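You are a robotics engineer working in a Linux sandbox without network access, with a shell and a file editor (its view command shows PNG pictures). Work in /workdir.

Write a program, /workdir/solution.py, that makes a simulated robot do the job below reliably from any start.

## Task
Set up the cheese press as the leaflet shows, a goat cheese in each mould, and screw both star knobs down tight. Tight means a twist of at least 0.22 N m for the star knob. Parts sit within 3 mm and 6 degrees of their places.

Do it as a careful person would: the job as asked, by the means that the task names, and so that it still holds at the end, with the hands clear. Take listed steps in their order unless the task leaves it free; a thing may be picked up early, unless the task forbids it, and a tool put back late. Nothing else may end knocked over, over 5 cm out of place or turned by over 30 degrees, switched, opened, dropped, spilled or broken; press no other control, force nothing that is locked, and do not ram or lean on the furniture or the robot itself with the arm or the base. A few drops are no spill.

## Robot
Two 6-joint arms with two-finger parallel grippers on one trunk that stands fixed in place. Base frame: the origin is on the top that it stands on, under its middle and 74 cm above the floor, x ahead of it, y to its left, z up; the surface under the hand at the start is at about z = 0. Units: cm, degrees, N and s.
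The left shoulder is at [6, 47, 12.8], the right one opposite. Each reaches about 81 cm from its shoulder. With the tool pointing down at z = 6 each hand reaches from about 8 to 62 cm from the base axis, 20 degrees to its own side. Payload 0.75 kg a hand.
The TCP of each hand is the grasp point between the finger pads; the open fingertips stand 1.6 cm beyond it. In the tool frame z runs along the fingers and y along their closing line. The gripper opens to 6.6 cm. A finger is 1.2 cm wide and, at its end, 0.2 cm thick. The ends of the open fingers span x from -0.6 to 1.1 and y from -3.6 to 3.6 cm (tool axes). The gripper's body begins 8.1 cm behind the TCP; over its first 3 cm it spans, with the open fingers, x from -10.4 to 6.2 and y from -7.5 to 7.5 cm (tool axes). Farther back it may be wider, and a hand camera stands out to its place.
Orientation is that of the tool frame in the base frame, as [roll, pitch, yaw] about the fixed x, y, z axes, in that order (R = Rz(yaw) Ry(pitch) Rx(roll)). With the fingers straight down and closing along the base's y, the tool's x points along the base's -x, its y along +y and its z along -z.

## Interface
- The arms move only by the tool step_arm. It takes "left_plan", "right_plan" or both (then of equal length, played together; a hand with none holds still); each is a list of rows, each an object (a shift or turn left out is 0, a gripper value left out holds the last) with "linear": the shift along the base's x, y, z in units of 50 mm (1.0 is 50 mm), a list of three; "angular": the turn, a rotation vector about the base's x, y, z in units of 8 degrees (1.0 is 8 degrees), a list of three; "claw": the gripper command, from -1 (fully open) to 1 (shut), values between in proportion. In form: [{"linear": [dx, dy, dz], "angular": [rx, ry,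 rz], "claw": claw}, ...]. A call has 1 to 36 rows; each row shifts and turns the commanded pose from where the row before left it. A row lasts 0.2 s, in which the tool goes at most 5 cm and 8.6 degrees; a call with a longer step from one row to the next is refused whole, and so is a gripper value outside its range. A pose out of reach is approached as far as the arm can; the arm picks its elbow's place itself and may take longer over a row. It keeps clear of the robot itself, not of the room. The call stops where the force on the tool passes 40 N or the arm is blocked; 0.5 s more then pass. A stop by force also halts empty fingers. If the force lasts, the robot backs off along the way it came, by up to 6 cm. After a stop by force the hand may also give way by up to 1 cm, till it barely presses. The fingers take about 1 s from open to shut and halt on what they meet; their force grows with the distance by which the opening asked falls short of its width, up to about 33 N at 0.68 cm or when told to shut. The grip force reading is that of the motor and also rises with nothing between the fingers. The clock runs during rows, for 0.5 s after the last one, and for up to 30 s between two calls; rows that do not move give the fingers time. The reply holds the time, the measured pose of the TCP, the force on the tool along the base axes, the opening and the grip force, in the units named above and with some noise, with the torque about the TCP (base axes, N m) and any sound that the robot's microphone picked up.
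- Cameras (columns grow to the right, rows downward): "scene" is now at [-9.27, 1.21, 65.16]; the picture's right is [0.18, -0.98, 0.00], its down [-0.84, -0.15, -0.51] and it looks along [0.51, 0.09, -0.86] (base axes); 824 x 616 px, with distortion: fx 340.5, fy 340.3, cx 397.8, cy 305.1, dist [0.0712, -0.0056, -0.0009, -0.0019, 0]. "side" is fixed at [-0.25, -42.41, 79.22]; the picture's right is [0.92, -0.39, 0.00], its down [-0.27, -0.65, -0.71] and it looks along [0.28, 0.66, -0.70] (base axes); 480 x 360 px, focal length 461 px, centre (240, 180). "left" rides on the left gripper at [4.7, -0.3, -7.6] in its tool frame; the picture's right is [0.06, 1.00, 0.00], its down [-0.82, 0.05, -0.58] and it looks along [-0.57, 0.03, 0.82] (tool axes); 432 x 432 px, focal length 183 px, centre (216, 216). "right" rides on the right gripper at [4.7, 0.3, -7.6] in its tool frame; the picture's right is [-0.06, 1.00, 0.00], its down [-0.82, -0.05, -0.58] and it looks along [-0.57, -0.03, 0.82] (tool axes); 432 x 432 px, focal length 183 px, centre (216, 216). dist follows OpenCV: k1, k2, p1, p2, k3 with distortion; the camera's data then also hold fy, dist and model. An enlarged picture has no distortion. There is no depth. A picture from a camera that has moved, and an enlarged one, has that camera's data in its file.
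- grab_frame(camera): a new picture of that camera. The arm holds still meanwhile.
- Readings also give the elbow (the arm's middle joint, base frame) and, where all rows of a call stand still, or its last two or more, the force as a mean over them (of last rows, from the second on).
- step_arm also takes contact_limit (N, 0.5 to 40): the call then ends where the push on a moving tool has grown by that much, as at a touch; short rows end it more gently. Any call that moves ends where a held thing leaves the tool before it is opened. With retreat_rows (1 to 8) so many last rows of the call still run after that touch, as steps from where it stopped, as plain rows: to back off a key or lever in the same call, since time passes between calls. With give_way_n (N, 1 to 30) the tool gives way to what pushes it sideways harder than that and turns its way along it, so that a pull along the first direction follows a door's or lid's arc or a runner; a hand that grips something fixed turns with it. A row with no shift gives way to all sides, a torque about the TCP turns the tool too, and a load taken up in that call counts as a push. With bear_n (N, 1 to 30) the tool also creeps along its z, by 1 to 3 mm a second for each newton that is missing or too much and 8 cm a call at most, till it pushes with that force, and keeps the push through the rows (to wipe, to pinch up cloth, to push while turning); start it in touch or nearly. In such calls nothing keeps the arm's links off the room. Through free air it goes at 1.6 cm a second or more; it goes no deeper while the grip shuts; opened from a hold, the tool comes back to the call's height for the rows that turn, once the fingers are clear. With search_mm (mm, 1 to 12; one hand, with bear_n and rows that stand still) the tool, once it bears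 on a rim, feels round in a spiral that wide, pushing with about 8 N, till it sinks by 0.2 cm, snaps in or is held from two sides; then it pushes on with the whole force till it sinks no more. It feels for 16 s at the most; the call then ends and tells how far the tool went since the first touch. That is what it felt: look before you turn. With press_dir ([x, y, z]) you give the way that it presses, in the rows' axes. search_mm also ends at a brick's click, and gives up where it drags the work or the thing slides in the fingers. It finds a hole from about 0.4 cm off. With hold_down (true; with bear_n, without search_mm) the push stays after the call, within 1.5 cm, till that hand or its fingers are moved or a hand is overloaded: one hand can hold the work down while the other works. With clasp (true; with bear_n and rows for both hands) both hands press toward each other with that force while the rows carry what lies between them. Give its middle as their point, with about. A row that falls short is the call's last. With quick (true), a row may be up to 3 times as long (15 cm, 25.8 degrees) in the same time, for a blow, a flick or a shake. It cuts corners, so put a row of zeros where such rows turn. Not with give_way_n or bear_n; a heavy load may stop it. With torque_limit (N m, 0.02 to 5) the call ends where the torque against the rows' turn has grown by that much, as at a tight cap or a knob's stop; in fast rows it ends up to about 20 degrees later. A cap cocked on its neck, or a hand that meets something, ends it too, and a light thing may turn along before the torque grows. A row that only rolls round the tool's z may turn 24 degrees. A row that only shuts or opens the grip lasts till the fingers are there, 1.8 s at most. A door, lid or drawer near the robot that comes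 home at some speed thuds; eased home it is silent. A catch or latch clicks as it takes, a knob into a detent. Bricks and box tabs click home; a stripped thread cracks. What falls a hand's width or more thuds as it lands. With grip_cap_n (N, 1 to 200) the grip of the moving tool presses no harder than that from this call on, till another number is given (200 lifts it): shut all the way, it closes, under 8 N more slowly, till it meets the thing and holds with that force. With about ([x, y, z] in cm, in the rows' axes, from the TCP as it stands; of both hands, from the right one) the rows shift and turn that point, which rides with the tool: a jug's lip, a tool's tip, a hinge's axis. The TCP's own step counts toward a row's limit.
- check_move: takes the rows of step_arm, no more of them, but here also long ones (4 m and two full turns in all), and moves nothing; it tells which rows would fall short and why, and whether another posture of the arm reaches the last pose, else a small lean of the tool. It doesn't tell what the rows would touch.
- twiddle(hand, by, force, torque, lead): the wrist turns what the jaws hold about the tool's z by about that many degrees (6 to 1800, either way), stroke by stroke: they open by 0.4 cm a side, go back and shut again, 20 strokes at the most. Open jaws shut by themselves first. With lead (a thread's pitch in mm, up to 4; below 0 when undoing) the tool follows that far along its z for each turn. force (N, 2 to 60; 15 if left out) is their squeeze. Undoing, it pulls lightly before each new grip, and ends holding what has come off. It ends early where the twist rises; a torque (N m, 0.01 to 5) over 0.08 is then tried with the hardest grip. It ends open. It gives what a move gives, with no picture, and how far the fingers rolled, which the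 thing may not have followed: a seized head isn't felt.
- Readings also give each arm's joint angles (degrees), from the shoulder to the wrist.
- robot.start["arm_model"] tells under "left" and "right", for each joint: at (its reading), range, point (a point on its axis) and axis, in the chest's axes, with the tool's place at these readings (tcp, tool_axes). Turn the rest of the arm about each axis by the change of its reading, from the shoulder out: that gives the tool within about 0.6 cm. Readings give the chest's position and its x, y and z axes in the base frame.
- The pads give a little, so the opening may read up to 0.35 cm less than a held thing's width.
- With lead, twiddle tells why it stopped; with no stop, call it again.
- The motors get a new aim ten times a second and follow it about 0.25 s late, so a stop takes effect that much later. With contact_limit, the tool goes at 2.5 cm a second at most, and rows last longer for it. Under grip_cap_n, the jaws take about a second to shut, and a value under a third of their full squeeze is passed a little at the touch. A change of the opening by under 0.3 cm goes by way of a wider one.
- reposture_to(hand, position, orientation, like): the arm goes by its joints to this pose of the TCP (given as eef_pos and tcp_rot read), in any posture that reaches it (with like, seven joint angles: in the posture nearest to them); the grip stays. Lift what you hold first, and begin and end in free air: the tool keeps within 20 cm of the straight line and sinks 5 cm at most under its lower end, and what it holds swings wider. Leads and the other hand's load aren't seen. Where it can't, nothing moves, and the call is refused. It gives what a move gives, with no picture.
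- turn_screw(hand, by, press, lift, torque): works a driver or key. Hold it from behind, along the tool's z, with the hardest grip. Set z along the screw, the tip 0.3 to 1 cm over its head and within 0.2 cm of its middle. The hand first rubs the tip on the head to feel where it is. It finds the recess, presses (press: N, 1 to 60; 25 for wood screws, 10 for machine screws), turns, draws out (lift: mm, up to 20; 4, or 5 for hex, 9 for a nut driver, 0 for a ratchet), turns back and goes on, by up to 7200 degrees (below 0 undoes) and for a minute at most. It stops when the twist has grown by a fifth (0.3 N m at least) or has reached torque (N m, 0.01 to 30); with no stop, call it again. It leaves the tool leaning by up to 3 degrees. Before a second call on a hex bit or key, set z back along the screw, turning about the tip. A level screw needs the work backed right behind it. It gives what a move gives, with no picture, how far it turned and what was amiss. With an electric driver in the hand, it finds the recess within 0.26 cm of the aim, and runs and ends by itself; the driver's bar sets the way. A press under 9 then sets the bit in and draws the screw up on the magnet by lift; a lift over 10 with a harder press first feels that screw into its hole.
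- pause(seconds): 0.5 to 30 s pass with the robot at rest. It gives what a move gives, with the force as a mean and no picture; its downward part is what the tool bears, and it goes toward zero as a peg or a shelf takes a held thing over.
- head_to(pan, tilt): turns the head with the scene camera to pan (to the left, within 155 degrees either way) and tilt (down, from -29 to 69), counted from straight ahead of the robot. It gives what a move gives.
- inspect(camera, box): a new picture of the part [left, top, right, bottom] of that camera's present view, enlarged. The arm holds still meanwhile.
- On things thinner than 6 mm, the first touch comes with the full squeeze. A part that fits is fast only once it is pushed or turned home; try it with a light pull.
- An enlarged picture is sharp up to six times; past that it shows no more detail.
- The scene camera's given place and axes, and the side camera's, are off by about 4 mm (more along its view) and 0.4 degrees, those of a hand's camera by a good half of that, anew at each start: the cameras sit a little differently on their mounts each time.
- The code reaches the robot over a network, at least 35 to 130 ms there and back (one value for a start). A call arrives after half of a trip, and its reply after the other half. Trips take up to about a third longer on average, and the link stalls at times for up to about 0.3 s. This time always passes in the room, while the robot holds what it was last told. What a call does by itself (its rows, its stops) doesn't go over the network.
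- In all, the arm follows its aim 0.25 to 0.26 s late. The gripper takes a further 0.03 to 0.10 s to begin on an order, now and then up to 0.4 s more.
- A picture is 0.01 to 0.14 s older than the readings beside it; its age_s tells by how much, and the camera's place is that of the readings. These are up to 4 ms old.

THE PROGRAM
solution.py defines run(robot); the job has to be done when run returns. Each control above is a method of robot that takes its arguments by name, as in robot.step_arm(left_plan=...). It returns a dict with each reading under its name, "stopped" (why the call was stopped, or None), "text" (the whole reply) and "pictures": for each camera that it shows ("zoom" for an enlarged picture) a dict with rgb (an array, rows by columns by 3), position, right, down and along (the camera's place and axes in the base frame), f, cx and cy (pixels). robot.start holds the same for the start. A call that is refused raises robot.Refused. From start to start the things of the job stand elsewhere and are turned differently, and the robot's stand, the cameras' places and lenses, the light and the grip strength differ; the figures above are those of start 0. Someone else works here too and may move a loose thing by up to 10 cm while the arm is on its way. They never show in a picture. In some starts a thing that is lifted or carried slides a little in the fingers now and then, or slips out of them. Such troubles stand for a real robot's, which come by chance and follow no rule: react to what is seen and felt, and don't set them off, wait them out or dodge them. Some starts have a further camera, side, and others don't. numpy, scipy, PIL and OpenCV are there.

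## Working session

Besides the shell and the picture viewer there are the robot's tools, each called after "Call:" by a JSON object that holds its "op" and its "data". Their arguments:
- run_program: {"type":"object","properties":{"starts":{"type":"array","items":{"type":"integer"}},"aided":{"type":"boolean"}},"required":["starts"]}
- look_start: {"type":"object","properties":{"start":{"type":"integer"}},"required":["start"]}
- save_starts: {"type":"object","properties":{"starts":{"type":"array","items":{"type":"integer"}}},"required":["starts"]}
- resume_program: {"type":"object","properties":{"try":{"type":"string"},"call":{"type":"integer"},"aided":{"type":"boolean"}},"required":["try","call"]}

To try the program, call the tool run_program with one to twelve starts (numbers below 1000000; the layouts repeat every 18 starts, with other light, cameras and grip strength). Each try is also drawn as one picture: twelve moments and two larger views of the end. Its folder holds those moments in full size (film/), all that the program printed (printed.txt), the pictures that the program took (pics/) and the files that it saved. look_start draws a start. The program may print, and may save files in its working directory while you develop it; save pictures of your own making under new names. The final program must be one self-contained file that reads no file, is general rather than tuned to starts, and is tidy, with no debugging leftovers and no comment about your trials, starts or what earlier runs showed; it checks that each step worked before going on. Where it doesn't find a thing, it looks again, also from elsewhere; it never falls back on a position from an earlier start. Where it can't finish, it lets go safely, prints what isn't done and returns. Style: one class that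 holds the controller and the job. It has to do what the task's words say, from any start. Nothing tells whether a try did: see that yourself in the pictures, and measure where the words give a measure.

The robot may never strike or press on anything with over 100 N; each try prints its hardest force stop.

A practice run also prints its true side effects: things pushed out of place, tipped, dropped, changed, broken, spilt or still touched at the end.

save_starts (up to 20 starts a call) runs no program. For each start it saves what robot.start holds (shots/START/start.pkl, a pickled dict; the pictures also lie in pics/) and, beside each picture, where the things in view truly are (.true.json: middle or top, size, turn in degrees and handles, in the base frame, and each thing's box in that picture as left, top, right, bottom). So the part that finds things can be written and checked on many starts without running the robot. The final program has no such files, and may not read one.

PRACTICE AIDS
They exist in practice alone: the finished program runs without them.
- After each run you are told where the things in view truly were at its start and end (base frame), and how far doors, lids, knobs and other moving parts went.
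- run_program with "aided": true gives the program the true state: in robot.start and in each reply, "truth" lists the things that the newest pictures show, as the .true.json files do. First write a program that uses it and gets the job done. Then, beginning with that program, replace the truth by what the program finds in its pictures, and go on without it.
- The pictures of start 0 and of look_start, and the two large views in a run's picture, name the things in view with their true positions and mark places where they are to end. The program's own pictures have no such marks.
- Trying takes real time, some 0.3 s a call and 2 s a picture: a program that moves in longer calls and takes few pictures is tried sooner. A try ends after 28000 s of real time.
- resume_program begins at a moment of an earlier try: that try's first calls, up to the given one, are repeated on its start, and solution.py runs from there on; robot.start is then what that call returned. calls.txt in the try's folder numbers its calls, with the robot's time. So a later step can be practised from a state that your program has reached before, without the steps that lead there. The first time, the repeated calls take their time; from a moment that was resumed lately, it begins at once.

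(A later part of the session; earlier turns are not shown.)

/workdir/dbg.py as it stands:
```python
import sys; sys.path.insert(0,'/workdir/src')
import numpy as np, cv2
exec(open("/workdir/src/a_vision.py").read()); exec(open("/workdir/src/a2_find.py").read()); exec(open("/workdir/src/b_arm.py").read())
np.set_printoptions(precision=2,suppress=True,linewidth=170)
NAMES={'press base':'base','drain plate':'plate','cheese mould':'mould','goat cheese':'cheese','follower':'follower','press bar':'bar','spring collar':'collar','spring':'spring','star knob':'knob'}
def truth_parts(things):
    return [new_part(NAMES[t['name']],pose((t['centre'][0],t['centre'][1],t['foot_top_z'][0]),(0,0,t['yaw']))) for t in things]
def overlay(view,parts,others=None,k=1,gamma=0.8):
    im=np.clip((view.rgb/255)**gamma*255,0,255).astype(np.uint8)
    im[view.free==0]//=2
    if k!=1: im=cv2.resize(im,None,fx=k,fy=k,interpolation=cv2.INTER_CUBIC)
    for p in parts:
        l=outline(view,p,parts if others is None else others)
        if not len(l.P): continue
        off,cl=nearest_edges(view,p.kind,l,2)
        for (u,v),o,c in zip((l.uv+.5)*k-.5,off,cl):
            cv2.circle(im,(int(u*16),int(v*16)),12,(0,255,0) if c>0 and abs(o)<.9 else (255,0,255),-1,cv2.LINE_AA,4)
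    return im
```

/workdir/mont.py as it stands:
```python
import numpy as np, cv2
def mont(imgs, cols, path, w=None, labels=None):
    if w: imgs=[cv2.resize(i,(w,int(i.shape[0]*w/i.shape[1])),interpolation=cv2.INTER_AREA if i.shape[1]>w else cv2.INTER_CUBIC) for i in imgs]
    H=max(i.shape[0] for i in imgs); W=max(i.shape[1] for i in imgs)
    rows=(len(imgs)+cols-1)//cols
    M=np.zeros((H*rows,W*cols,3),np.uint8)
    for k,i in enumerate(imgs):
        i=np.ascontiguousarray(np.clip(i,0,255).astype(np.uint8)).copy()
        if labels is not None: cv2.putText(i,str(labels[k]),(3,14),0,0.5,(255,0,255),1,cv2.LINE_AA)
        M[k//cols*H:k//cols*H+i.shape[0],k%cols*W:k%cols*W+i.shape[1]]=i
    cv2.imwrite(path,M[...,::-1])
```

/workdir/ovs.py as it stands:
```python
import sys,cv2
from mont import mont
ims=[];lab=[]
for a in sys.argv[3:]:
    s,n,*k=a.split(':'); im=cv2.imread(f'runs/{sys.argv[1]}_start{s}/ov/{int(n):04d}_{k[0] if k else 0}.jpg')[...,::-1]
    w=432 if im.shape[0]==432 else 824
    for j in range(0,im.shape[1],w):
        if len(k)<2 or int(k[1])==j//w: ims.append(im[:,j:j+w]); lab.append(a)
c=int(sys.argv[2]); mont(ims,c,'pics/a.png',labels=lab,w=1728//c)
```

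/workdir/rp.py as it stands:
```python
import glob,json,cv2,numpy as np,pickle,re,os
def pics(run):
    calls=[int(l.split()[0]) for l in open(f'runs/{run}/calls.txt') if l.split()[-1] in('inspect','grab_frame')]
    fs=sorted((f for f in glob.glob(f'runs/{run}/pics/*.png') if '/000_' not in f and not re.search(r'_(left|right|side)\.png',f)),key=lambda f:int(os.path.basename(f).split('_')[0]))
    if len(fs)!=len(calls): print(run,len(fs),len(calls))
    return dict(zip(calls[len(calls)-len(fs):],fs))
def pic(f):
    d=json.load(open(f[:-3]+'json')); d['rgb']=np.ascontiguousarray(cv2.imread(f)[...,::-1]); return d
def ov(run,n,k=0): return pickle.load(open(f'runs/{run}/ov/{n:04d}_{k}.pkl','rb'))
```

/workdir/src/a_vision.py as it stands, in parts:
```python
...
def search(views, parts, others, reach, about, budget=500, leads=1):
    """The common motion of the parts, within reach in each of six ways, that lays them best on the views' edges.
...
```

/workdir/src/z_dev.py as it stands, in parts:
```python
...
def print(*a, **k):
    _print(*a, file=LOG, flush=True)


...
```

View /workdir/pics/a.png

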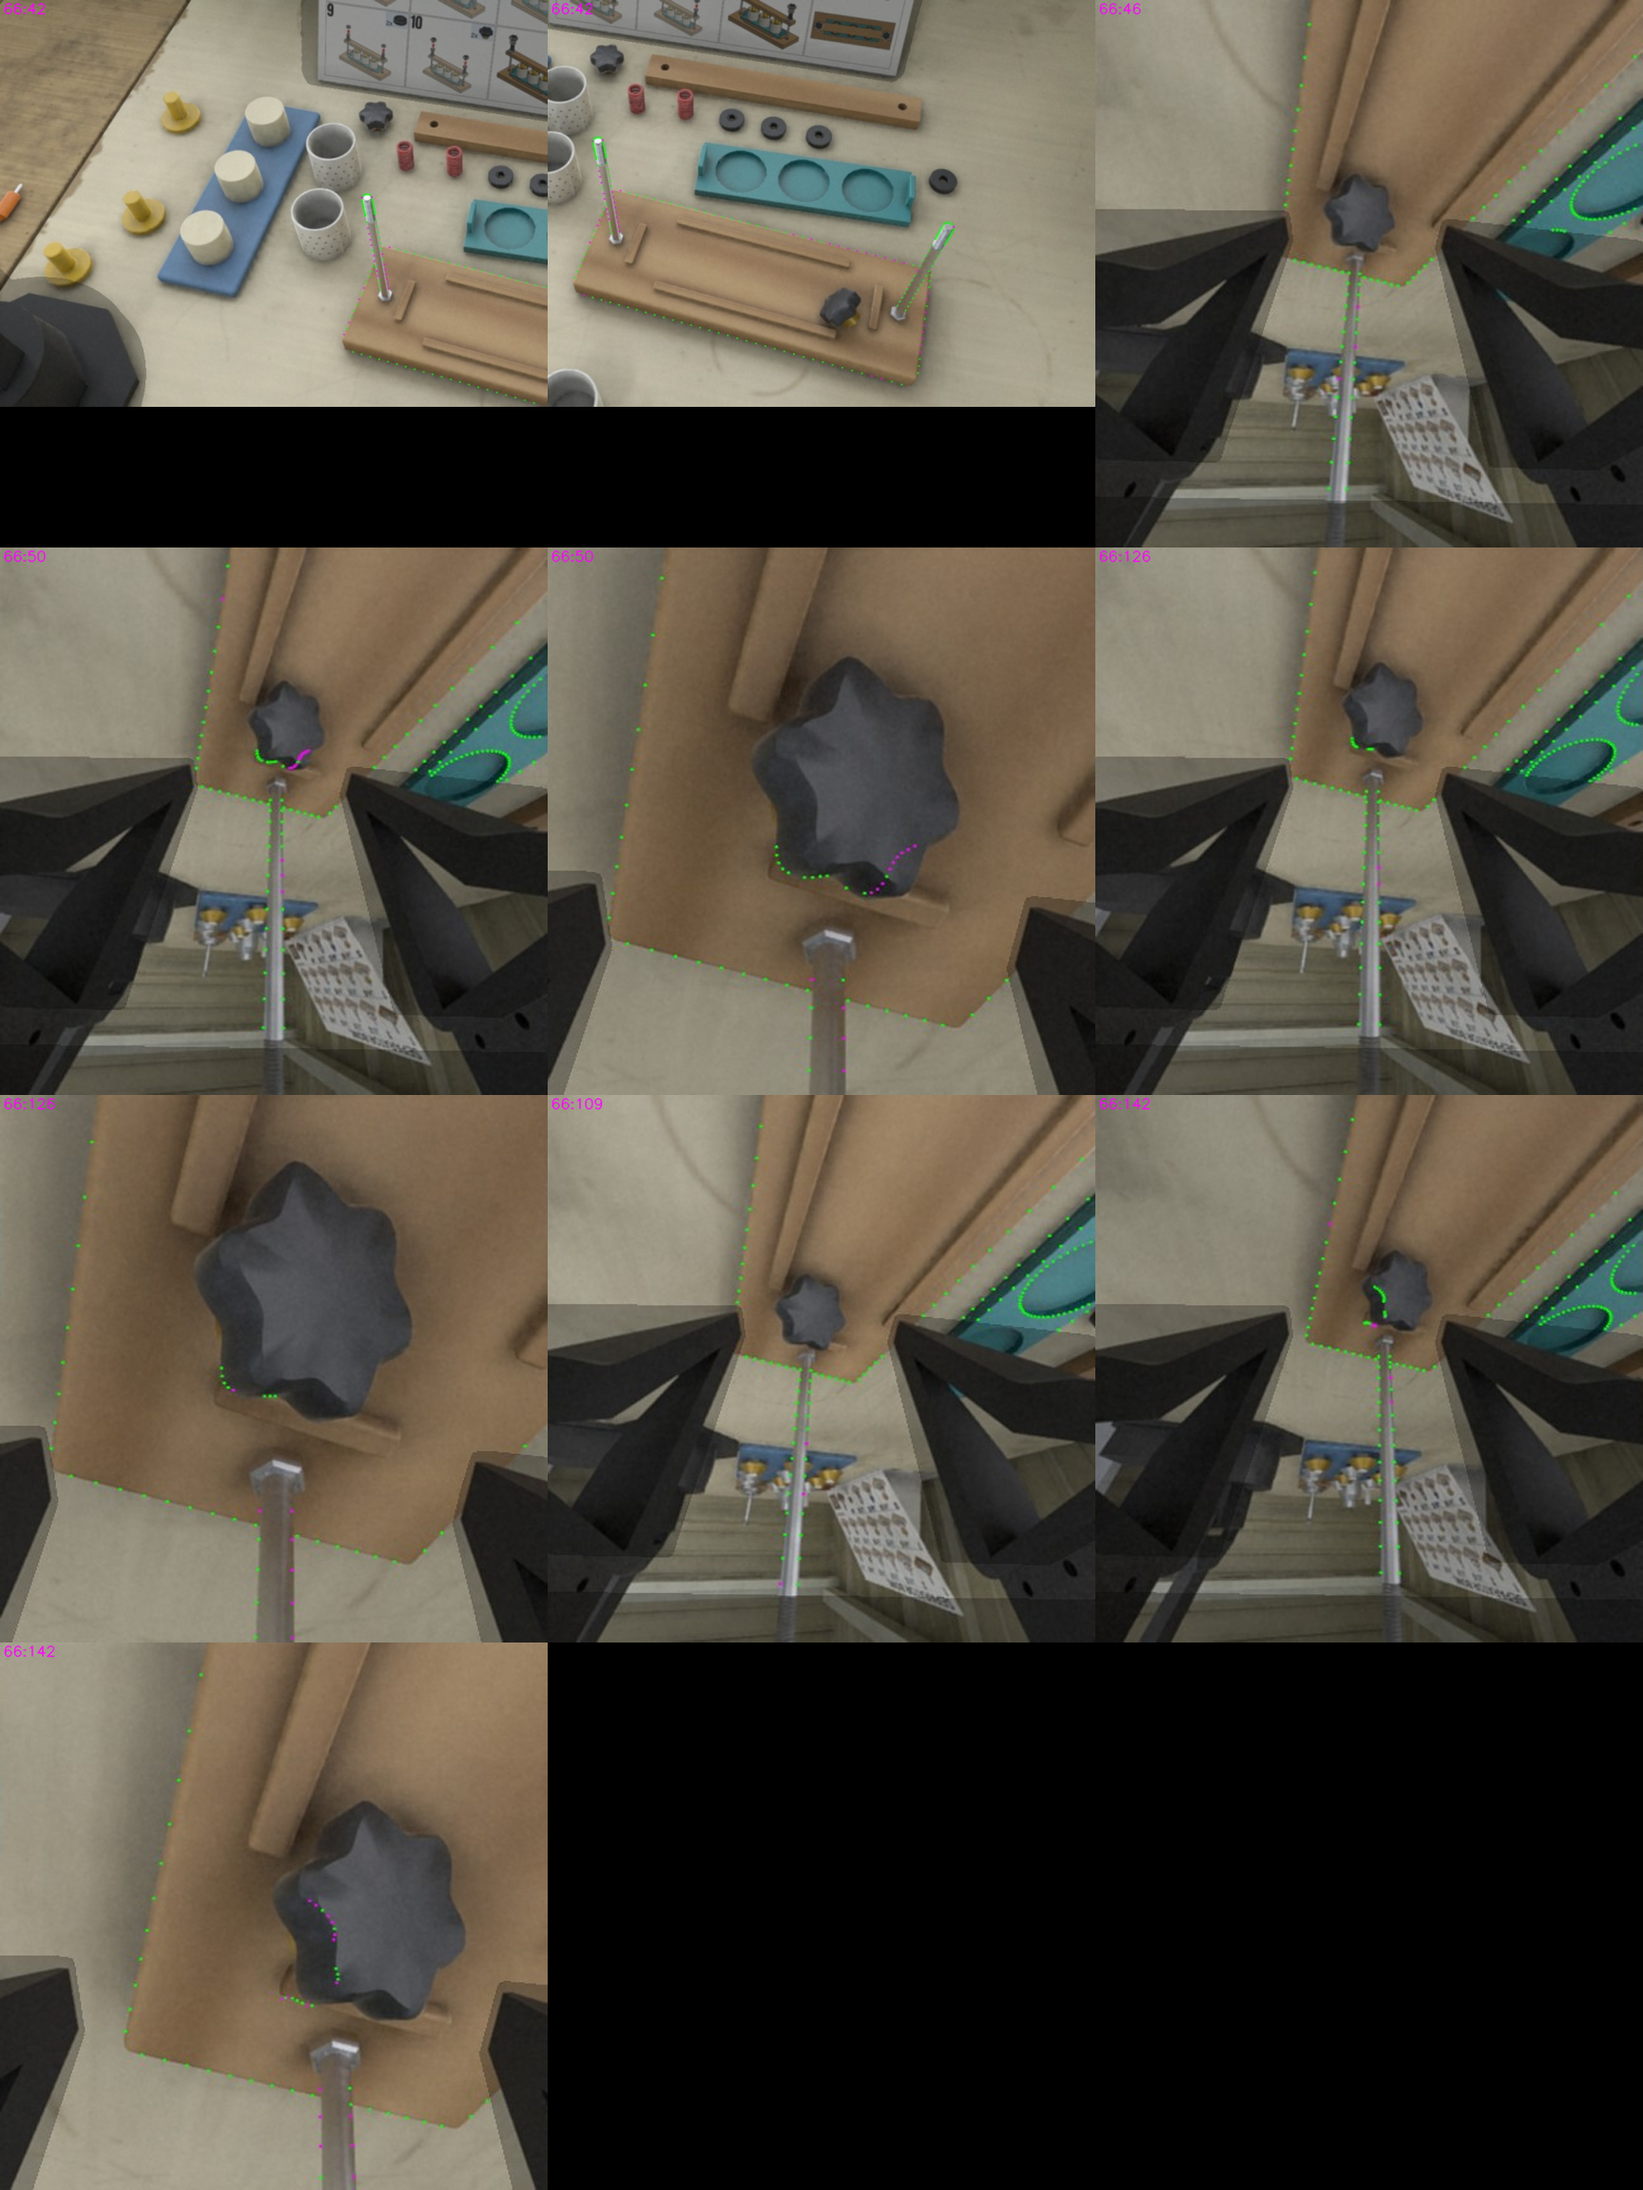

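```bash
cd /workdir && sed -n 140,249p src/a2_find.py
```

```text
    for view in views:
        read_colours(view, known)
    for kind in filter(wanted.get, LOOKS):
        around, tried = known + found, []
        maps = [colour_map(view, LOOKS[kind][0]) for view in views]
        feet = (height('board'), 0) if kind == 'cheese' else (0,)
        for part, colour in (pair for foot in feet for pair in candidates(views, maps, kind, foot)):
            sure = [p for merit, p in tried if merit > 0.78]
            if len(sure) >= wanted[kind]:
                break
            if any(overlaps(part, other) for other in around + sure):
                continue
            for _ in feet:
                stand(part, around)
                match = settle_on(views, part, around + [part], 0.9, 4)
            if match > 0.4 and not any(overlaps(part, other) for other in around + sure):
                fit(views, [(part, on_table(kind, 0.3))], around + [part], reaches=(4, 2.5))
                tried.append((0.6 * part.score + 0.25 * match + 0.15 * colour, part))
        for merit, part in sorted(tried, key=lambda pair: -pair[0]):
            room = sum(p.kind == kind for p in found) < wanted[kind] and not any(overlaps(part, p) for p in found)
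            if room and merit > least - 0.15 * (kind == 'board'):
                found.append(part)
    return found


def find_leaflet(views):
    """The sheet that leans behind the parts."""
    sheet = new_part('sheet', pose((53, 14, 0), (0, -62, 0)))
    sheet.T = search(views, [sheet], [], (8, 12, 0, 0, 0, 3), sheet.T[:3, 3], 6000, 5)[0] @ sheet.T
    fit(views, [(sheet, spread((0.5, 0.5, 0), (0, 2, 1)))], reaches=(7, 5, 3))
    return sheet


def odd_colour(view, kind, known):
    """How likely each pixel is to show the kind's colour where no known part of that colour is."""
    colour = LOOKS[kind][0]
    return colour_map(view, colour) * ~silhouette(view, clouds_of(p for p in known if LOOKS[p.kind][0] == colour), 3)


def clues(view, kind, known):
    """The pixels around which the view has the kind's colour, or edges, that the known parts don't account for."""
    edges = np.hypot(*(cv2.Sobel(view.log, -1, *way) / 8 for way in ((1, 0), (0, 1)))).max(2)
    alike = [p for p in known if LOOKS[p.kind][0] in (LOOKS[kind][0], *PALE.get(kind, ()))]
    colour = odd_colour(view, kind, known)
    if kind in PALE:
        colour += colour_map(view, *PALE[kind]) * silhouette(view, clouds_of(known)) * ~silhouette(view, clouds_of(alike), 3)
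    edges = 3 * np.clip(edges / 0.02 - 0.5, 0, 1) * ~silhouette(view, clouds_of(known), 4)
    size = SHAPES[kind][0].r * view.f / (1.15 * view.T[2, 3])
    shown, pixels = view.free * silhouette(view, [TABLE[::8, ::8].reshape(-1, 3)]), []
    for clue in (colour, colour + edges):
        clue = cv2.GaussianBlur(np.float32(clue * shown), (0, 0), 0.7 * size)
        for _ in range(3):
            for u, v in pixels:
                cv2.circle(clue, (int(u), int(v)), int(1.3 * size), 0, -1)
            if clue.max() > 0.15:
                pixels.append(np.array(np.unravel_index(clue.argmax(), clue.shape)[::-1]))
    return pixels


def feet_at(view, pixel, kind, known):
    """The heights of the surfaces on which a part that is seen at this pixel may lie."""
    levels = np.arange(0, 13, 0.4)
    places = np.array([on_level(view, pixel, z + height(kind) / 2) for z in levels])
    under = [np.where(gaps < 1, tops[:, None], 0) for gaps, tops in (beside(p, places) for p in known)]
    under = np.vstack([0 * levels] + under)
    near = np.abs(under - levels) < 0.3
    feet = []
    for z in np.unique(under[near]):
        if not feet or z > feet[-1] + 1.5:
            feet.append(z)
    return feet


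def guesses(view, kind, known):
    """Poses in which a lost part may lie, each with the reach of a search around it."""
    if kind in LONG:
        colour = odd_colour(view, kind, known)
        for foot in (0.5, 2.8, 5.6, 11):
            for part, _ in candidates([view], [colour], kind, foot):
                for tilt in itertools.product((-20, 0, 20), (-14, -7, 0, 7, 14), [0]):
                    yield part.T @ pose(turn=tilt), (1.5, 1.5, 0, 0, 0, 4)
        return
    for pixel in clues(view, kind, known):
        for foot, tilt in itertools.product(feet_at(view, pixel, kind, known), TILTS[kind]):
            for way in np.linspace(0, 360, int(15 * np.sin(np.radians(tilt))) + 1, endpoint=False):
                part = new_part(kind, pose(turn=(0, 0, way)) @ pose(turn=(0, tilt, 0)))
                middle = middle_of(part)
                yield shifted(part.T, on_level(view, pixel, foot + middle[2] - lowest(part)) - middle), (1.6, 1.6, 0, 0, 0, 0)


def find_stray(views, kind, known, more=()):
    """The best sighting of a part that may lie anywhere and in any way, also at the further poses given, and its merit."""
    best = None, 0
    for view in views:
        read_colours(view, known)
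        colour, tried = colour_map(view, LOOKS[kind][0], *PALE.get(kind, ())), []
        twins = silhouette(view, clouds_of(p for p in known if p.kind == kind and p.state != 'set'), 2)
        for T, reach in [(T, (0.3, 0.3, 0, 0, 0, 0)) for T in more] + list(guesses(view, kind, known)):
            part = new_part(kind, T, 'stray')
            around = [p for p in known if beside(p, T[:3, 3])[0].min() < 14] + [part]
            motion, match = search([view], [part], around, reach, middle_of(part), 250)
            part.T = motion @ T
            tried.append((match, part, around))
        for match, part, around in sorted(tried, key=lambda trial: -trial[0])[:16]:
            fit_freely([view], part, around, 0.4)
            face = silhouette(view, clouds_of([part])) & (view.free > 0)
            merit = 0.6 * part.score + 0.15 * match + 0.25 * min(2 * colour[face].sum() / max(face.sum(), 1), 1)
            if merit > best[1] and lowest(part) > -1 and twins[face].sum() < 0.7 * face.sum():
                best = part, merit
    return best
```

```bash
cd /workdir && cat t32.py t39.py t40.py; grep -v -E "steer|lower|via" runs/022_start60/log.txt | cut -c1-150 | grep -E "plan|DROP|MISHAP|stray|examine|lay|slid|way out|gone"
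```

```text
from dbg import *
from rp import *
from mont import mont
import sys,time
WANTED = dict(base=1, plate=1, bar=1, board=1, mould=3, cheese=3, follower=3, spring=2, knob=2, collar=4)
def load(run,n,k=0):
    o=ov(run,n,k); P=pics(run); vs=[]
    while n not in P: n-=1
    for j,d in enumerate(o['views']):
        v=new_view(pic(P[n-len(o['views'])+1+j])); v.T=d['T']; vs.append(v)
    return vs,[new_part(k,T,st) for k,T,st in o['parts']],o
def surveys(run): return [int(l.split()[0]) for l in open(f'runs/{run}/log.txt') if ' survey ' in l]
def hide_sheet(vs,sh):
    for v in vs: cover(v,[put(sh.T,[(x,y,0) for x in (0,30) for y in (-21,21)])])
if __name__=='__main__':
    ims=[]
    for s in (0,1,2,3,4,5,6,7,9,10,11,12):
        run=f'015_start{s}'; n=surveys(run)[0]; P=pics(run)
        vs=[new_view(pic(P[n-1+j])) for j in range(2)]
        t=time.time(); sh=find_leaflet(vs); t1=time.time()-t
        ims.append(overlay(vs[0],[sh])[:250]); hide_sheet(vs,sh)
        ps=find_parts(vs,WANTED,[],0.45)
        old=[new_part(k,T) for k,T,_ in ov(run,n)['parts']]
        print(s,sh.T[:3,3],round(tilt_of(sh.T),1),round(yaw_of(sh.T),1),round(sh.score,2),'%.1f %.1f'%(t1,time.time()-t),len(ps),len(old),[(p.kind,p.T[:2,3]) for p in ps if min(norm(p.T[:3,3]-o.T[:3,3])+9*(o.kind!=p.kind) for o in old)>1],'min %.2f'%min(p.score for p in ps))
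    mont(ims,3,'pics/a.png',w=550)
from t32 import *
import re
def hv(run,n,k,name):
    vs,ps,o=load(run,n,k); a=[a for a in o['arms'] if a['name']==name][0]
    for v in vs:
        T=v.T; v.T=a['mount']; mask_hand(v,a['opening']); v.T=T
    return vs,ps,a
if __name__=='__main__':
  rows=[]
  for s in (18,19,21,23,26,28):
    run=f'018_start{s}'; L=open(f'runs/{run}/log.txt').read().split('\n'); turns={}
    for i,l in enumerate(L):
        if 'MISHAP a knob' in l: break
        m=re.search(r'roll (\w+) by (-?\d+)',l)
        if m and (int(m.group(2))>0)==(m.group(1)=='right') and abs(int(m.group(2)))>200: turns[m.group(1)]=turns.get(m.group(1),0)+abs(int(m.group(2)))/360
        if ' look ' in l and '*kno' in l and 'roll' in L[i-1]:
            n=int(l.split()[0]); name=l.split()[3]
            vs,ps,a=hv(run,n,0,name); knob=ps[-1]; marks=ps[:-1]; base=[p for p in ps if p.kind=='base'][0]
            rod=min(put(base.T,[(k*13.5,0,0) for k in(-1,1)]),key=lambda r:norm((r-knob.T[:3,3])[:2]))
            cols=[p for p in marks if p.kind in('collar','spring') and norm((p.T[:3,3]-rod)[:2])<1]
            for p in cols: p.T=pose((*rod[:2],p.T[2,3]))
            T0=vs[0].T
            fit(vs,[(p,on_table(p.kind,.03 if p.kind!='base' else 0)) for p in marks],ps,spread(.3,.3),(4,3,2,2))
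            fit(vs,[(knob,spread(.5,(0,0,3)))],ps,reaches=(5,4,3,2))
            d=(rod-vs[0].T[:3,3])[:2]; d/=norm(d); off=(knob.T[:3,3]-rod)[:2]
            rows.append((name=='left',turns.get(name,0),off@d,off@(-d[1],d[0]),knob.T[2,3]-(18.6-.125*turns.get(name,0)),vs[0].T[2,3]-T0[2,3],knob.score,vs[0].T[2,3]-knob.T[2,3],norm((rod-vs[0].T[:3,3])[:2])))
            print(s,n,np.array(rows[-1]))
  R=np.array(rows)
  for k in(0,1): print(np.median(R[R[:,0]==k],0),R[R[:,0]==k].std(0))
import sys,pickle,numpy as np
exec(''.join(open('/workdir/src/'+f).read() for f in ('a_vision.py','a2_find.py','b_arm.py','c_job.py')))
np.set_printoptions(precision=2,suppress=True,linewidth=200)
def job(run,n):
    c=pickle.load(open(f'runs/{run}/ck/{n:04d}.pkl','rb'))
    j=CheesePress.__new__(CheesePress); vars(j).update(c[3]); j.log=lambda *a:print(*a); return j
def why(j,kind,every=False):
    part=[p for p in j.parts if p.kind==kind and p.state=='stray'][0]
    print(part.T[:3,3],yaw_of(part.T),tilt_of(part.T),'base',j.slots[0].part.T[:3,3],yaw_of(j.slots[0].part.T))
    for arm in j.arms:
        for cost,grip in grips_for(kind,True,tilt_of(part.T)>15):
            c,F=j.stance(arm,kind,part.T,grip,(0,height(kind)/2+4),part)
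            out=[]
            for a in range(0,360,SYMMETRY.get(kind,90)):
                tool=part.T@pose(turn=(0,0,a))@grip
                pts=put(tool,hand_points(gape_for(kind)))[None]
                worst=min((clearances(pts,[p]).min(),p.kind) for p in j.obstacles(part))
                out.append('%d: strain %.1f room %.2f %s low %.2f tilt %.0f side %.2f'%(a,strain(arm,tool,5),*worst,pts[...,2].min(),tilt_of(tool),tool[2,1]))
            print(arm.name,grip[:3,2],'%.1f'%c,' | '.join(out[:2]))
if __name__=='__main__':
    why(job('018_start29',58),'plate'); why(job('018_start25',65),'plate')
  11   17 way out bar right cost 2.8 [45.3  -0.77  1.6 ] [0.75 1.3  0.  ] [ 0.18  0.18 -0.97]
  20   34   slid [-1.02 -2.48  0.17] [7.5, 11.4, 8.3]
  24   41 plan bar loose right cost 3.6 [44.62 -2.5 ] yaw 90 [ 0.41 -0.08 -0.91] 
  41   60 DROP bar [40.52  0.64  6.95]
  43   63 MISHAP the bar has slipped out of the fingers
  49   73    gone spring [39.87 15.24  0.  ] 0.03
  49   73    gone collar [40.02 -5.54  0.  ] 0.27
  49   73    stray bar 0.75 [43.64  0.32  1.55] [ 0.22 -0.12  0.97]
  57  103    stray bar 0.93 [43.98 -0.84  1.07] [ 0.28 -0.07  0.96]
  62  120   examine bar False free 0.46 dz 1.30 tilt 17.5 seated 0.12 [ 0.09 -0.02]
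  63  122 plan bar stray right cost 4.7 [43.74 -0.47] yaw 78 [ 0.41 -0.14 -0.9 ] 
  66  126 MISHAP the bar is not where it was
  71  136    gone bar [43.74 -0.47  1.3 ] 0.19
  71  136    stray bar 0.72 [39.85  0.94  6.26] [ 0.32 -0.14  0.94]
  75  162    stray bar 0.71 [44.08  0.11  1.04] [ 0.34 -0.07  0.94]
  79  171   examine bar False free 0.90 dz -0.02 tilt 19.4 seated 0.54 [-0.09  0.02]
  80  172 way out bar right cost 2.7 [44.53 -0.17  1.49] [-0. -6.  0.] [ 0.18  0.18 -0.97]
  89  202   slid [ 0.31 -1.95 -1.27] [7.6, 16.8, 8.7]
  93  209    gone collar [38.93 -5.2   0.  ] 0.4
  93  209    stray bar 0.67 [40.71  3.02  3.34] [ 0.29 -0.19  0.94]
  97  231    stray bar 0.81 [39.08  1.82  3.55] [-0.05 -0.21  0.98]
 102  242 plan bar stray left cost 2.7 [39.86  2.22] yaw -100 [ 0.28  0.08 -0.96] 
 105  247 MISHAP the bar is not where it was
 110  257    gone bar [39.86  2.22  2.76] 0.41
 110  257    stray bar 0.71 [41.63  1.25  1.36] [ 0.26 -0.1   0.96]
 114  279    stray bar 0.9 [41.9   1.24  1.31] [ 0.27 -0.1   0.96]
 118  287   examine bar False free 0.86 dz 0.30 tilt 15.9 seated 0.53 [ 0.16 -0.06]
 119  289 plan bar stray right cost 5.0 [41.91  1.41] yaw 70 [ 0.41 -0.08 -0.91] 
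 123  301 MISHAP the bar is not where it was
 132  320    stray bar 0.92 [42.23  1.06  0.72] [ 0.19 -0.06  0.98]
 136  329   examine bar False free 0.91 dz -0.09 tilt 11.6 seated 0.56 [-0.11  0.04]
 137  331 way out bar left cost 1.7 [42.44  1.02  1.47] [-0. -6.  0.] [ 0.18 -0.18 -0.97]
 143  350 MISHAP the left arm was stopped: stopped in row 2 (left hand): the force on the tool passed its limit at 44 N (the readings are from after t
 148  360    gone bar [41.63  1.57 -0.32] 0.18
 148  360    stray bar 0.72 [42.54  3.1   0.98] [ 0.26 -0.12  0.96]
 152  386    stray bar 0.91 [42.98  4.61  1.41] [ 0.25 -0.08  0.96]
 156  394   examine bar False free 0.78 dz 0.06 tilt 14.6 seated 0.51 [-0.01  0.  ]
 157  396 plan bar stray left cost 5.2 [43.    4.21] yaw -110 [ 0.28  0.15 -0.95] 
 160  402 MISHAP the bar is not where it was
```

```bash
cd /workdir && for f in runs/01[5-9]_start*/log.txt runs/02[01]_start*/log.txt; do python3 - $f <<'E'
import sys,re
L=open(sys.argv[1]).read().split('\n'); out=[]; last=0; drop=False
for l in L:
    if ' gripped ' in l: last=int(l.split()[1]); drop=False
    if ' DROP ' in l: drop=True
    m=re.search(r'MISHAP the (\w+) has slipped',l)
    if m and not drop: out.append('%s@%s(+%d)'%(m[1],l.split()[1],int(l.split()[1])-last))
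if out: print(sys.argv[1].split('/')[1],out)
E
done; sed -n 1,140p src/z_dev.py | grep -n -A32 "def _trouble"
```

```text
018_start26 ['spring@762(+2)']
018_start29 ['plate@65(+4)']
018_start32 ['mould@88(+5)']
021_start40 ['spring@1022(+5)']
021_start46 ['cheese@278(+2)']
021_start47 ['plate@40(+4)']
021_start49 ['spring@571(+1)']
93:def _trouble(self, way):
94-    kind, arm = way.slot.kind, way.arm
95-    COUNT[kind] = COUNT.get(kind, 0) + 1
96-    for k, n, share in TEST.get('drops', []):
97-        if (k, n) == (kind, COUNT[kind]):
98-            cost, facing = self.stance_at(arm, way.slot, arm.grip)
99-            goal = shifted(facing, (0, 0, way.slot.mouth + 3.5)) @ arm.grip
100-            path = self.route(arm, arm.q, posture_at(arm, goal))
101-            self.play(arm, path[:max(1, int(share * len(path)))])
102-            self.log('DROP', kind, arm.held.T[:3, 3])
103-            self.robot.step_arm(**{arm.name + '_plan': [{'claw': -1}]})
104-            self.step(arm, [{'claw': 1}])
105-    if TEST.get('only') == 'bar' and way.slot.on:
106-        raise SystemExit
107-
108-
109-CheesePress.record, CheesePress.trouble = _record, _trouble
110-CheesePress.log, CheesePress.draw, CheesePress.checkpoint = _log, _draw, _checkpoint
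111-
112-
113-def run(robot):
114-    robot = Counter(robot)
115-    job = CheesePress(robot)
116-    if TEST.get('only'):
117-        job.slots = [s for s in job.slots if s.kind in ('base', TEST['only'])]
118-    try:
119-        if robot.start['clock'] > 0:
120-            here = np.array(robot.start['left_eef_pos'] + robot.start['right_eef_pos'])
121-            cks = [pickle.load(open(f, 'rb')) for f in sorted(glob.glob('/workdir/runs/*/ck/*.pkl'))]
122-            n, _, _, state, head = min((c for c in cks if len(c) == 5), key=lambda c: abs(c[1] - robot.start['clock']) * .1 + np.abs(here - c[2]).sum())
123-            vars(job).update(state)
124-            job.head = Record(T=head[0], f=head[1], centre=head[2], free=np.ones(head[3], np.uint8))
125-            robot.n = n
```

```bash
cd /workdir && sed -n 150,438p src/a_vision.py
```

```text
def middle_of(part):
    return put(part.T, (0, 0, height(part.kind) / 2))


def overturned(part):
    """The pose of a part with its foot and top exchanged."""
    return part.T @ pose((0, 0, height(part.kind)), (180, 0, 0))


def rims(solid):
    return np.vstack([np.c_[solid.rim, np.full(len(solid.rim), z)] for z in (solid.z0, solid.z1)])


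def edges_of(part, eye):
    """Points on the edges that face the eye: place, tangent, outward direction, sign and weight of each."""
    eye = put(inv(part.T), eye)
    rows = []

    def add(points, tangent, out, sign, weight, keep):
        n = len(points)
        rows.append(np.c_[points, np.broadcast_to(tangent, (n, 3)), np.broadcast_to(out, (n, 3)),
                          np.broadcast_to(sign, n), np.broadcast_to(weight, n)][keep])

    for s in SHAPES[part.kind]:
        if not s.weight:
            continue
        n = len(s.rim)
        facing = ((eye[:2] - s.rim) * s.out).sum(1) > 0
        tangent = np.c_[-s.out[:, 1], s.out[:, 0], np.zeros(n)]
        for z, up in ((s.z1, 1), (s.z0, -1))[:1 + s.feet]:
            face = (eye[2] - z) * up > 0
            points = np.c_[s.rim - s.inset * s.out, np.full(n, z - up * s.inset)]
            if not s.solid:
                add(points, tangent, np.c_[s.out, np.zeros(n)], s.sign, s.weight, np.full(n, face or not s.r))
                continue
            out = np.c_[s.out, np.full(n, up)]
            add(points, tangent, out, s.sign, s.weight, facing != face)
            add(points, tangent, out, 0, 0.4 * s.weight, facing & face & s.creases)
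        way = eye[:2] - (s.x, 0)
        if s.lines and norm(way) > 1.05 * s.r:
            z = np.linspace(s.z0, s.z1, int(np.clip(5 * (s.z1 - s.z0), 3, 14)) + 2)[1:-1]
            for side in (-1, 1):
                a = np.arctan2(way[1], way[0]) + side * np.arccos(s.r / norm(way))
                out = np.array([np.cos(a), np.sin(a), 0])
                add(np.outer(z, (0, 0, 1)) + s.r * out + (s.x, 0, 0), (0, 0, 1), out, s.sign, s.weight, z == z)
    E = np.vstack(rows)
    R = part.T[:3, :3]
    return np.c_[put(part.T, E[:, :3]), E[:, 3:6] @ R.T, E[:, 6:9] @ R.T, E[:, 9:]]


def hides(part, points, eye, margin):
    """Which of the points the part, grown by the margin, hides from the eye."""
    back = inv(part.T)
    P = put(back, points)
    D = put(back, eye) - P
    D[np.abs(D) < 1e-6] = 1e-6
    hidden = np.zeros(len(P), bool)
    for s in SHAPES[part.kind]:
        if not s.solid:
            continue
        Q = P - (s.x, 0, 0)
        slack = margin - s.inset
        spans = [(2, s.z0 - min(slack, 0), s.z1 + min(slack, 0))]
        if s.half:
            spans += [(k, -s.half[k] - slack, s.half[k] + slack) for k in (0, 1)]
        t0, t1 = np.zeros(len(P)), np.ones(len(P))
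        for k, low, high in spans:
            a, b = (low - Q[:, k]) / D[:, k], (high - Q[:, k]) / D[:, k]
            t0, t1 = np.maximum(t0, np.minimum(a, b)), np.minimum(t1, np.maximum(a, b))
        hit = t0 < t1
        if s.r:
            def off(t):
                return np.hypot(Q[:, 0] + t * D[:, 0], Q[:, 1] + t * D[:, 1])
            nearest = -(Q[:, :2] * D[:, :2]).sum(1) / (D[:, :2] ** 2).sum(1)
            hit &= (off(np.clip(nearest, t0, t1)) < s.r + slack) & (np.maximum(off(t0), off(t1)) > s.bore - slack)
        hidden |= hit
    return hidden


# ---------------------------------------------------------------- pictures


def new_view(picture):
    """A picture with its camera; the pose's axes are the picture's right, its down and the line of sight."""
    u, _, vt = np.linalg.svd(np.array([picture['right'], picture['down'], picture['along']], float).T)
    T = pose(picture['position'])
    T[:3, :3] = u @ vt
    rgb = cv2.GaussianBlur(np.asarray(picture['rgb'], np.float32), (0, 0), 0.8)
    return Record(T=T, f=picture['f'], centre=np.array([picture['cx'], picture['cy']]) - 0.5, rgb=rgb,
                  log=np.log(rgb + 12), free=np.ones(rgb.shape[:2], np.uint8))


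def project(view, points):
    q = (np.asarray(points, float) - view.T[:3, 3]) @ view.T[:3, :3]
    return q[..., :2] / np.maximum(q[..., 2:], 0.1) * view.f + view.centre


def on_level(view, pixels, z):
    """Where the lines of sight of these pixels meet the height z."""
    pixels = np.asarray(pixels, float)
    rays = np.concatenate([(pixels - view.centre) / view.f, np.ones(pixels.shape[:-1] + (1,))], -1) @ view.T[:3, :3].T
    return view.T[:3, 3] + rays * ((z - view.T[2, 3]) / np.minimum(rays[..., 2:], -1e-3))


def sample(image, pixels):
    """The image's values at a two-dimensional array of places."""
    pixels = np.clip(pixels, -9, 9999).astype(np.float32)
    return cv2.remap(image, pixels[..., 0], pixels[..., 1], cv2.INTER_LINEAR, borderMode=cv2.BORDER_REPLICATE)


def in_view(view, pixels, border=3):
    h, w = view.free.shape
    u, v = np.rint(np.clip(pixels, -9, 9999)).astype(int).T
    inside = (u >= border) & (u < w - border) & (v >= border) & (v < h - border)
    return (inside & (view.free[np.clip(v, 0, h - 1), np.clip(u, 0, w - 1)] > 0)).T


def outline(view, part, others=()):
    """The edge points of a part that the view shows, with their pixels and outward normals in the picture."""
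    eye = view.T[:3, 3]
    E = edges_of(part, eye)
    E = E[in_view(view, project(view, E[:, :3])) & ((E[:, :3] - eye) @ view.T[:3, 2] > 1)]
    for other in others:
        if len(E):
            E = E[~hides(other, E[:, :3], eye, -0.04 if other is part else 0.12)]
    P = E[:, :3]
    uv = project(view, P)
    along = project(view, P + 0.01 * E[:, 3:6]) - uv
    n = along[:, ::-1] * [1, -1] / (np.linalg.norm(along, axis=1, keepdims=True) + 1e-9)
    n *= np.where(((project(view, P + 0.01 * E[:, 6:9]) - uv) * n).sum(1) < 0, -1, 1)[:, None]
    return Record(P=P, uv=uv, n=n, sign=E[:, 9], weight=E[:, 10])


def contrast(view, kind, line, at, width):
    """How clear an edge there is at each of the places tried for each point of the outline: up to 1."""
    mix, clear = TINTS[kind]
    step = sample(view.log, at - width * line.n[:, None]) - sample(view.log, at + width * line.n[:, None])
    signed = np.clip(step @ np.float32(mix) / clear, -0.5, 1)
    step = np.abs(step)
    any_way = np.minimum(np.maximum(np.maximum(step[..., 0], step[..., 1]), step[..., 2]) / 0.16, 1) * 1.3 - 0.3
    return np.where(line.sign[:, None] > 0, signed, any_way) * in_view(view, at, 0)


def search(views, parts, others, reach, about, budget=500, leads=1):
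    """The common motion of the parts, within reach in each of six ways, that lays them best on the views' edges.

    It goes from coarse to fine, follows so many leads, and gives the motion as a pose and the outlines' match there.
    """
    lines = [(view, p.kind, outline(view, p, others)) for view in views for p in parts]
    stride = 1 + sum(len(line.P) for *_, line in lines) // 300
    lines = [(view, kind, Record(**{k: v[::stride] for k, v in vars(line).items()}))
             for view, kind, line in lines if len(line.P) > 3]
    length = max(sum(line.weight.sum() for *_, line in lines), 12)
    ways = np.flatnonzero(reach)

    def refine(motion, reach, leads):
        nudged = [moved(motion, 0.01 * np.eye(6)[k], about) for k in ways]
        flows = []
        for view, _, line in lines:
            line.uv = project(view, put(motion, line.P))
            flows.append(np.stack([project(view, put(T, line.P)) - line.uv for T in nudged], 1) * 100)
        pace = np.sqrt(np.median((np.vstack(flows) ** 2).sum(2), 0)) + 1e-6
        width = 1.3
        while np.prod(2 * np.ceil(reach * pace / width) + 1) > budget:
            width *= 1.15
        axes = [np.linspace(-r, r, 2 * int(np.ceil(r * p / width)) + 1) for r, p in zip(reach, pace)]
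        steps = np.stack(np.meshgrid(*axes), -1).reshape(-1, len(ways))
        total = sum(line.weight @ contrast(view, kind, line, line.uv[:, None] + steps @ flow, max(1.5, 0.8 * width))
                    for (view, kind, line), flow in zip(lines, flows)) / length
        doubts, results = 0.02 * ((steps / reach) ** 2).sum(1), []
        for _ in range(leads if width > 1.6 else 1):
            k = (total - doubts).argmax()
            result = moved(motion, steps[k] @ np.eye(6)[ways], about), float(total[k])
            if width > 1.6:
                result = refine(result[0], np.minimum(0.7 * reach, 1.4 * width / pace), 1)
            results.append((result[1] - doubts[k], result))
            doubts[(np.abs(steps - steps[k]) * pace < 1.6 * width).all(1)] = 9
        return max(results, key=lambda pair: pair[0])[1]
    return refine(np.eye(4), np.array(reach, float)[ways], leads) if lines else (np.eye(4), 0.0)


def nearest_edges(view, kind, line, reach):
    """For each point of the outline, how far along its normal the picture's edge lies, and how clear it is."""
    s = np.arange(-reach - 1.5, reach + 1.6, 0.5)
    at = line.uv[:, None] + s[:, None] * line.n[:, None]
    side = (line.n[:, ::-1] * [1, -1])[:, None]
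    profile = (sample(view.rgb, at - side) + sample(view.rgb, at) + sample(view.rgb, at + side)) / 3
    slope = np.linalg.norm(profile[:, 3:-1] - profile[:, 1:-3], axis=2)
    log = np.log(profile + 12)
    step = log[:, :-6] - log[:, 6:]
    mix, clear = TINTS[kind]
    clarity = np.where(line.sign[:, None] > 0, step @ np.float32(mix) / clear, np.abs(step).max(2) / 0.12)
    a, b, c = slope[:, :-2], slope[:, 1:-1], slope[:, 2:]
    merit = (b >= a) & (b >= c) & (clarity > 0.3)
    merit = merit * np.sqrt(b * np.clip(clarity, 0, 1.5)) * np.exp(-0.7 * (s[3:-3] / reach) ** 2)
    pick = np.arange(len(merit)), merit.argmax(1)
    a, b, c = a[pick], b[pick], c[pick]
    offset = s[3:-3][pick[1]] + np.clip(0.25 * (a - c) / np.minimum(a - 2 * b + c, -1e-3), -0.5, 0.5)
    return offset, np.clip(clarity[pick], 0, 1) * (merit[pick] > 0)


def spread(shift, turn):
    """The covariance of a pose with these standard deviations, each given for all three axes or for each one."""
    return np.diag(np.r_[np.broadcast_to(shift, 3), np.broadcast_to(turn, 3)].astype(float) ** 2)


FIXED = spread(0, 0)


def on_table(kind, shift):
    """The covariance of a part that stands on a level surface."""
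    return spread((shift, shift, 0), (0, 0, (kind in SYMMETRY) * shift * (30 if kind == 'knob' else 5)))


def fit(views, parts, others=(), camera=FIXED, reaches=(4, 2.5, 2), off=()):
    """Moves parts, and the views' common camera, till the outlines lie on the pictures' edges.

    parts holds pairs of a part and its covariance; off tells how far the camera, and then each part, already is from
    where it was expected. Each part gets a score: the share of its outline that was found. The new covariance of
    the camera and of each part is returned.
    """
    doubt = block_diag(camera, *(doubt for _, doubt in parts))
    free = np.diag(doubt) > 0
    prior = inv(doubt[np.ix_(free, free)])
    total = np.r_[off, np.zeros(len(free) - len(off))]
    for reach in reaches:
        A, residuals, sigmas, weights, owners, shown = [], [], [], [], [], []
        for view, (k, (part, _)) in itertools.product(views, enumerate(parts)):
            eye, R = view.T[:3, 3], view.T[:3, :3]
            line = outline(view, part, others)
            part.score = part.shown = 0.0
            if not len(line.P):
                continue
            offset, clarity = nearest_edges(view, part.kind, line, reach)
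            q = (line.P - eye) @ R
            scale = view.f / q[:, 2]
            g = np.c_[line.n, -(line.n * q[:, :2]).sum(1) / q[:, 2]] * scale[:, None] @ R.T
            rows = np.zeros((len(g), len(free)))
            rows[:, :6] = -np.c_[g, np.radians(np.cross(line.P - eye, g))]
            rows[:, 6 * k + 6:6 * k + 12] = np.c_[g, np.radians(np.cross(line.P - part.T[:3, 3], g))]
            A.append(rows[:, free])
            residuals.append(offset)
            sigmas.append(np.hypot(0.35, 0.012 * scale))
            weights.append(line.weight * clarity)
            shown.append(line.weight)
            owners.append(np.full(len(g), k))
        if not A:
            break
        A, (r, sigma, weight, owner, shown) = np.vstack(A), map(np.concatenate, (residuals, sigmas, weights, owners, shown))
        step = np.zeros(len(free))
        for softness in np.linspace(reach / 2, 0, 6) if free.any() else ():
            w = weight / (1 + ((r - A @ step[free]) / (1.3 * sigma + softness)) ** 2) ** 2 / (2 * sigma) ** 2
            doubt[np.ix_(free, free)] = left = inv((A.T * w) @ A + prior)
            step[free] = left @ (A.T @ (w * r) - prior @ total[free])
        total += step
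        for view in views:
            view.T = moved(view.T, step[:6])
        found = np.minimum(2 * weight, shown) * (np.abs(r - A @ step[free]) < 0.3 + 1.5 * sigma)
        for k, (part, _) in enumerate(parts):
            part.T = moved(part.T, step[6 * k + 6:6 * k + 12])
            part.shown = float(shown[owner == k].sum())
            part.score = float(found[owner == k].sum() / max(part.shown, 12))
    return [doubt[k:k + 6, k:k + 6] for k in range(0, len(doubt), 6)]


def share_found(parts):
    """The share of these parts' outlines that their last fit found."""
    return sum(p.score * p.shown for p in parts) / max(sum(p.shown for p in parts), 12)


def settle_on(views, part, others, reach, turn=0.0):
    """Slides and turns a standing part to where the views show it; gives the match of its outline."""
    turn = 30 if part.kind == 'knob' else turn * (part.kind in SYMMETRY)
    motion, match = search(views, [part], others, (reach, reach, 0, 0, 0, turn), part.T[:3, 3], 1500 if turn else 500)
    part.T = motion @ part.T
    return match


def fit_freely(views, part, others, reach):
    """Moves and tilts a part that may lie in any way to where the views show it."""
    turns = np.array((4, 4, 3)) if part.kind in LONG else 12 * (np.abs(part.T[:3, 2]) < 0.8)
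    for ways in ((reach, reach, reach, 0, 0, 3 * (part.kind in LONG)), (0.3, 0.3, 0, *turns)):
        part.T = search(views, [part], others, ways, middle_of(part), 1500, 2)[0] @ part.T
    if part.kind == 'knob':
        spins = [new_part('knob', part.T @ pose(turn=(0, 0, a))) for a in range(0, 60, 10)]
        fit(views, [(spin, FIXED) for spin in spins], [p for p in others if p is not part], reaches=(2,))
        part.T = max(spins, key=lambda spin: spin.score).T
    fit(views, [(part, spread(0.3, turns.max() / 3))], others, reaches=(5, 4, 3, 2))
```

```bash
cd /workdir && awk '$1>=136 && $1<=144' runs/022_start60/log.txt | cut -c1-220; awk '$1>=80 && $1<=90' runs/022_start60/log.txt | cut -c1-220; awk '$1>=62 && $1<=66 || $1>=119 && $1<=123 || $1>=157' runs/022_start60/log.txt | cut -c1-220; python3 ovs.py 022 4 60:62 60:66 60:118 60:123 60:136 60:156 60:160 60:128:1
```

```text
 136  329    look left [-0.01  0.01  0.01  0.03 -0.04 -0.02] [0.86] [ 0.06  0.03 -0.05  0.88 -0.27  0.66] *bar:0.91 col:0.80 col:0.89 col:0.71 pla:1.00
 136  329   examine bar False free 0.91 dz -0.09 tilt 11.6 seated 0.56 [-0.11  0.04]
 137  331 ======== checkpoint bar
 137  331 way out bar left cost 1.7 [42.44  1.02  1.47] [-0. -6.  0.] [ 0.18 -0.18 -0.97]
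 140  346    look left [0.   0.04 0.   0.08 0.01 0.01] [0.8] [-0.51  0.43 -0.23 -0.94  0.32 -0.64] *bar:0.61 col:0.77 col:0.86 col:0.97 pla:0.87
 143  350 MISHAP the left arm was stopped: stopped in row 2 (left hand): the force on the tool passed its limit at 44 N (the readings are from after the stop); the commanded pose is now the measured one
  80  172 ======== checkpoint bar
  80  172 way out bar right cost 2.7 [44.53 -0.17  1.49] [-0. -6.  0.] [ 0.18  0.18 -0.97]
  84  193    look right [-0.05 -0.07  0.03 -0.16 -0.16 -0.07] [0.74] [ 0.35 -0.14 -0.97 -0.37 -6.13  0.1 ] *bar:0.53 spr:0.89 col:0.73 col:0.98 kno:0.22 fol:0.11 mou:0.99 boa:0.94 pla:1.00
  88  198     steer 4 miss 0.20
  89  202   slid [ 0.31 -1.95 -1.27] [7.6, 16.8, 8.7]
Trouble: the bar has slipped out of the fingers.
  62  120    look right [ 0.    0.04 -0.07  0.12  0.05 -0.03] [0.9] [-0.03  0.31  0.98  0.11  1.1  -0.13] *bar:0.46 col:0.75 col:0.93 pla:0.99
  62  120   examine bar False free 0.46 dz 1.30 tilt 17.5 seated 0.12 [ 0.09 -0.02]
  63  122 ======== checkpoint bar
  63  122 plan bar stray right cost 4.7 [43.74 -0.47] yaw 78 [ 0.41 -0.14 -0.9 ] 
  65  126     steer 0 miss 0.11
  66  126    look right [-0.02 -0.02  0.02 -0.17  0.29  0.07] [0.86] [-0.26 -0.85 -0.97 -1.65 -3.7   0.03] *bar:0.40 col:1.00 col:1.00 col:1.00 kno:0.60 spr:0.83 boa:1.00 pla:1.00
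  66  126 MISHAP the bar is not where it was
Trouble: the bar is not where it was.
Trouble: the bar is not where it was.
 119  289 ======== checkpoint bar
 119  289 plan bar stray right cost 5.0 [41.91  1.41] yaw 70 [ 0.41 -0.08 -0.91] 
 122  301     steer 0 miss 0.13
 123  301    look right [ 0.03  0.04  0.06 -0.02 -0.11  0.12] [0.83] [-0.29  0.11 -0.23  0.17 -1.58 -0.1 ] *bar:0.42 col:0.81 col:1.00 kno:0.64 spr:0.93 fol:0.67 pla:1.00 bas:0.31
 123  301 MISHAP the bar is not where it was
Trouble: the bar is not where it was.
     <143 step_arm: stops so far: 1, the hardest at 44 N | stopped in row 2 (left hand): the force on the tool passed its limit at 44 N (the readings are from after the stop); the commanded pose is now the measured one>
Trouble: the left arm was stopped: stopped in row 2 (left hand): the force on the tool passed its limit at 44 N (the readings are from after the stop); the commanded pose is now the measured one.
 157  396 ======== checkpoint bar
 157  396 plan bar stray left cost 5.2 [43.    4.21] yaw -110 [ 0.28  0.15 -0.95] 
 159  402     steer 0 miss 0.18
 160  402    look left [-0.09  0.09 -0.01 -0.06  0.03  0.06] [0.82] [-0.37 -0.18  0.25 -3.74 -0.77  0.83] *bar:0.44 col:0.81 col:0.85 col:0.91 col:0.49 pla:0.99
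 160  402 MISHAP the bar is not where it was
Trouble: the bar is not where it was.
 165  413    press [-0.  0.  0.  0.  0. -0.] [ 0. -0. -0.  0.  0.  0.] 0.99 0.84
 165  413 survey {} bas(16.8,6.0):0.84 pla(32.1,2.3):0.97 boa(28.1,35.3):0.63 mou(28.7,26.0):0.93 mou(17.7,26.3):0.83 mou(35.9,26.5):0.80 che(28.2,35.4):0.97 che(36.1,35.5):0.98 che(20.2,35.2):0.96 fol(28.1,45.4):0.91 fo
 166  415 ======== checkpoint bar
END 166 414.7
```

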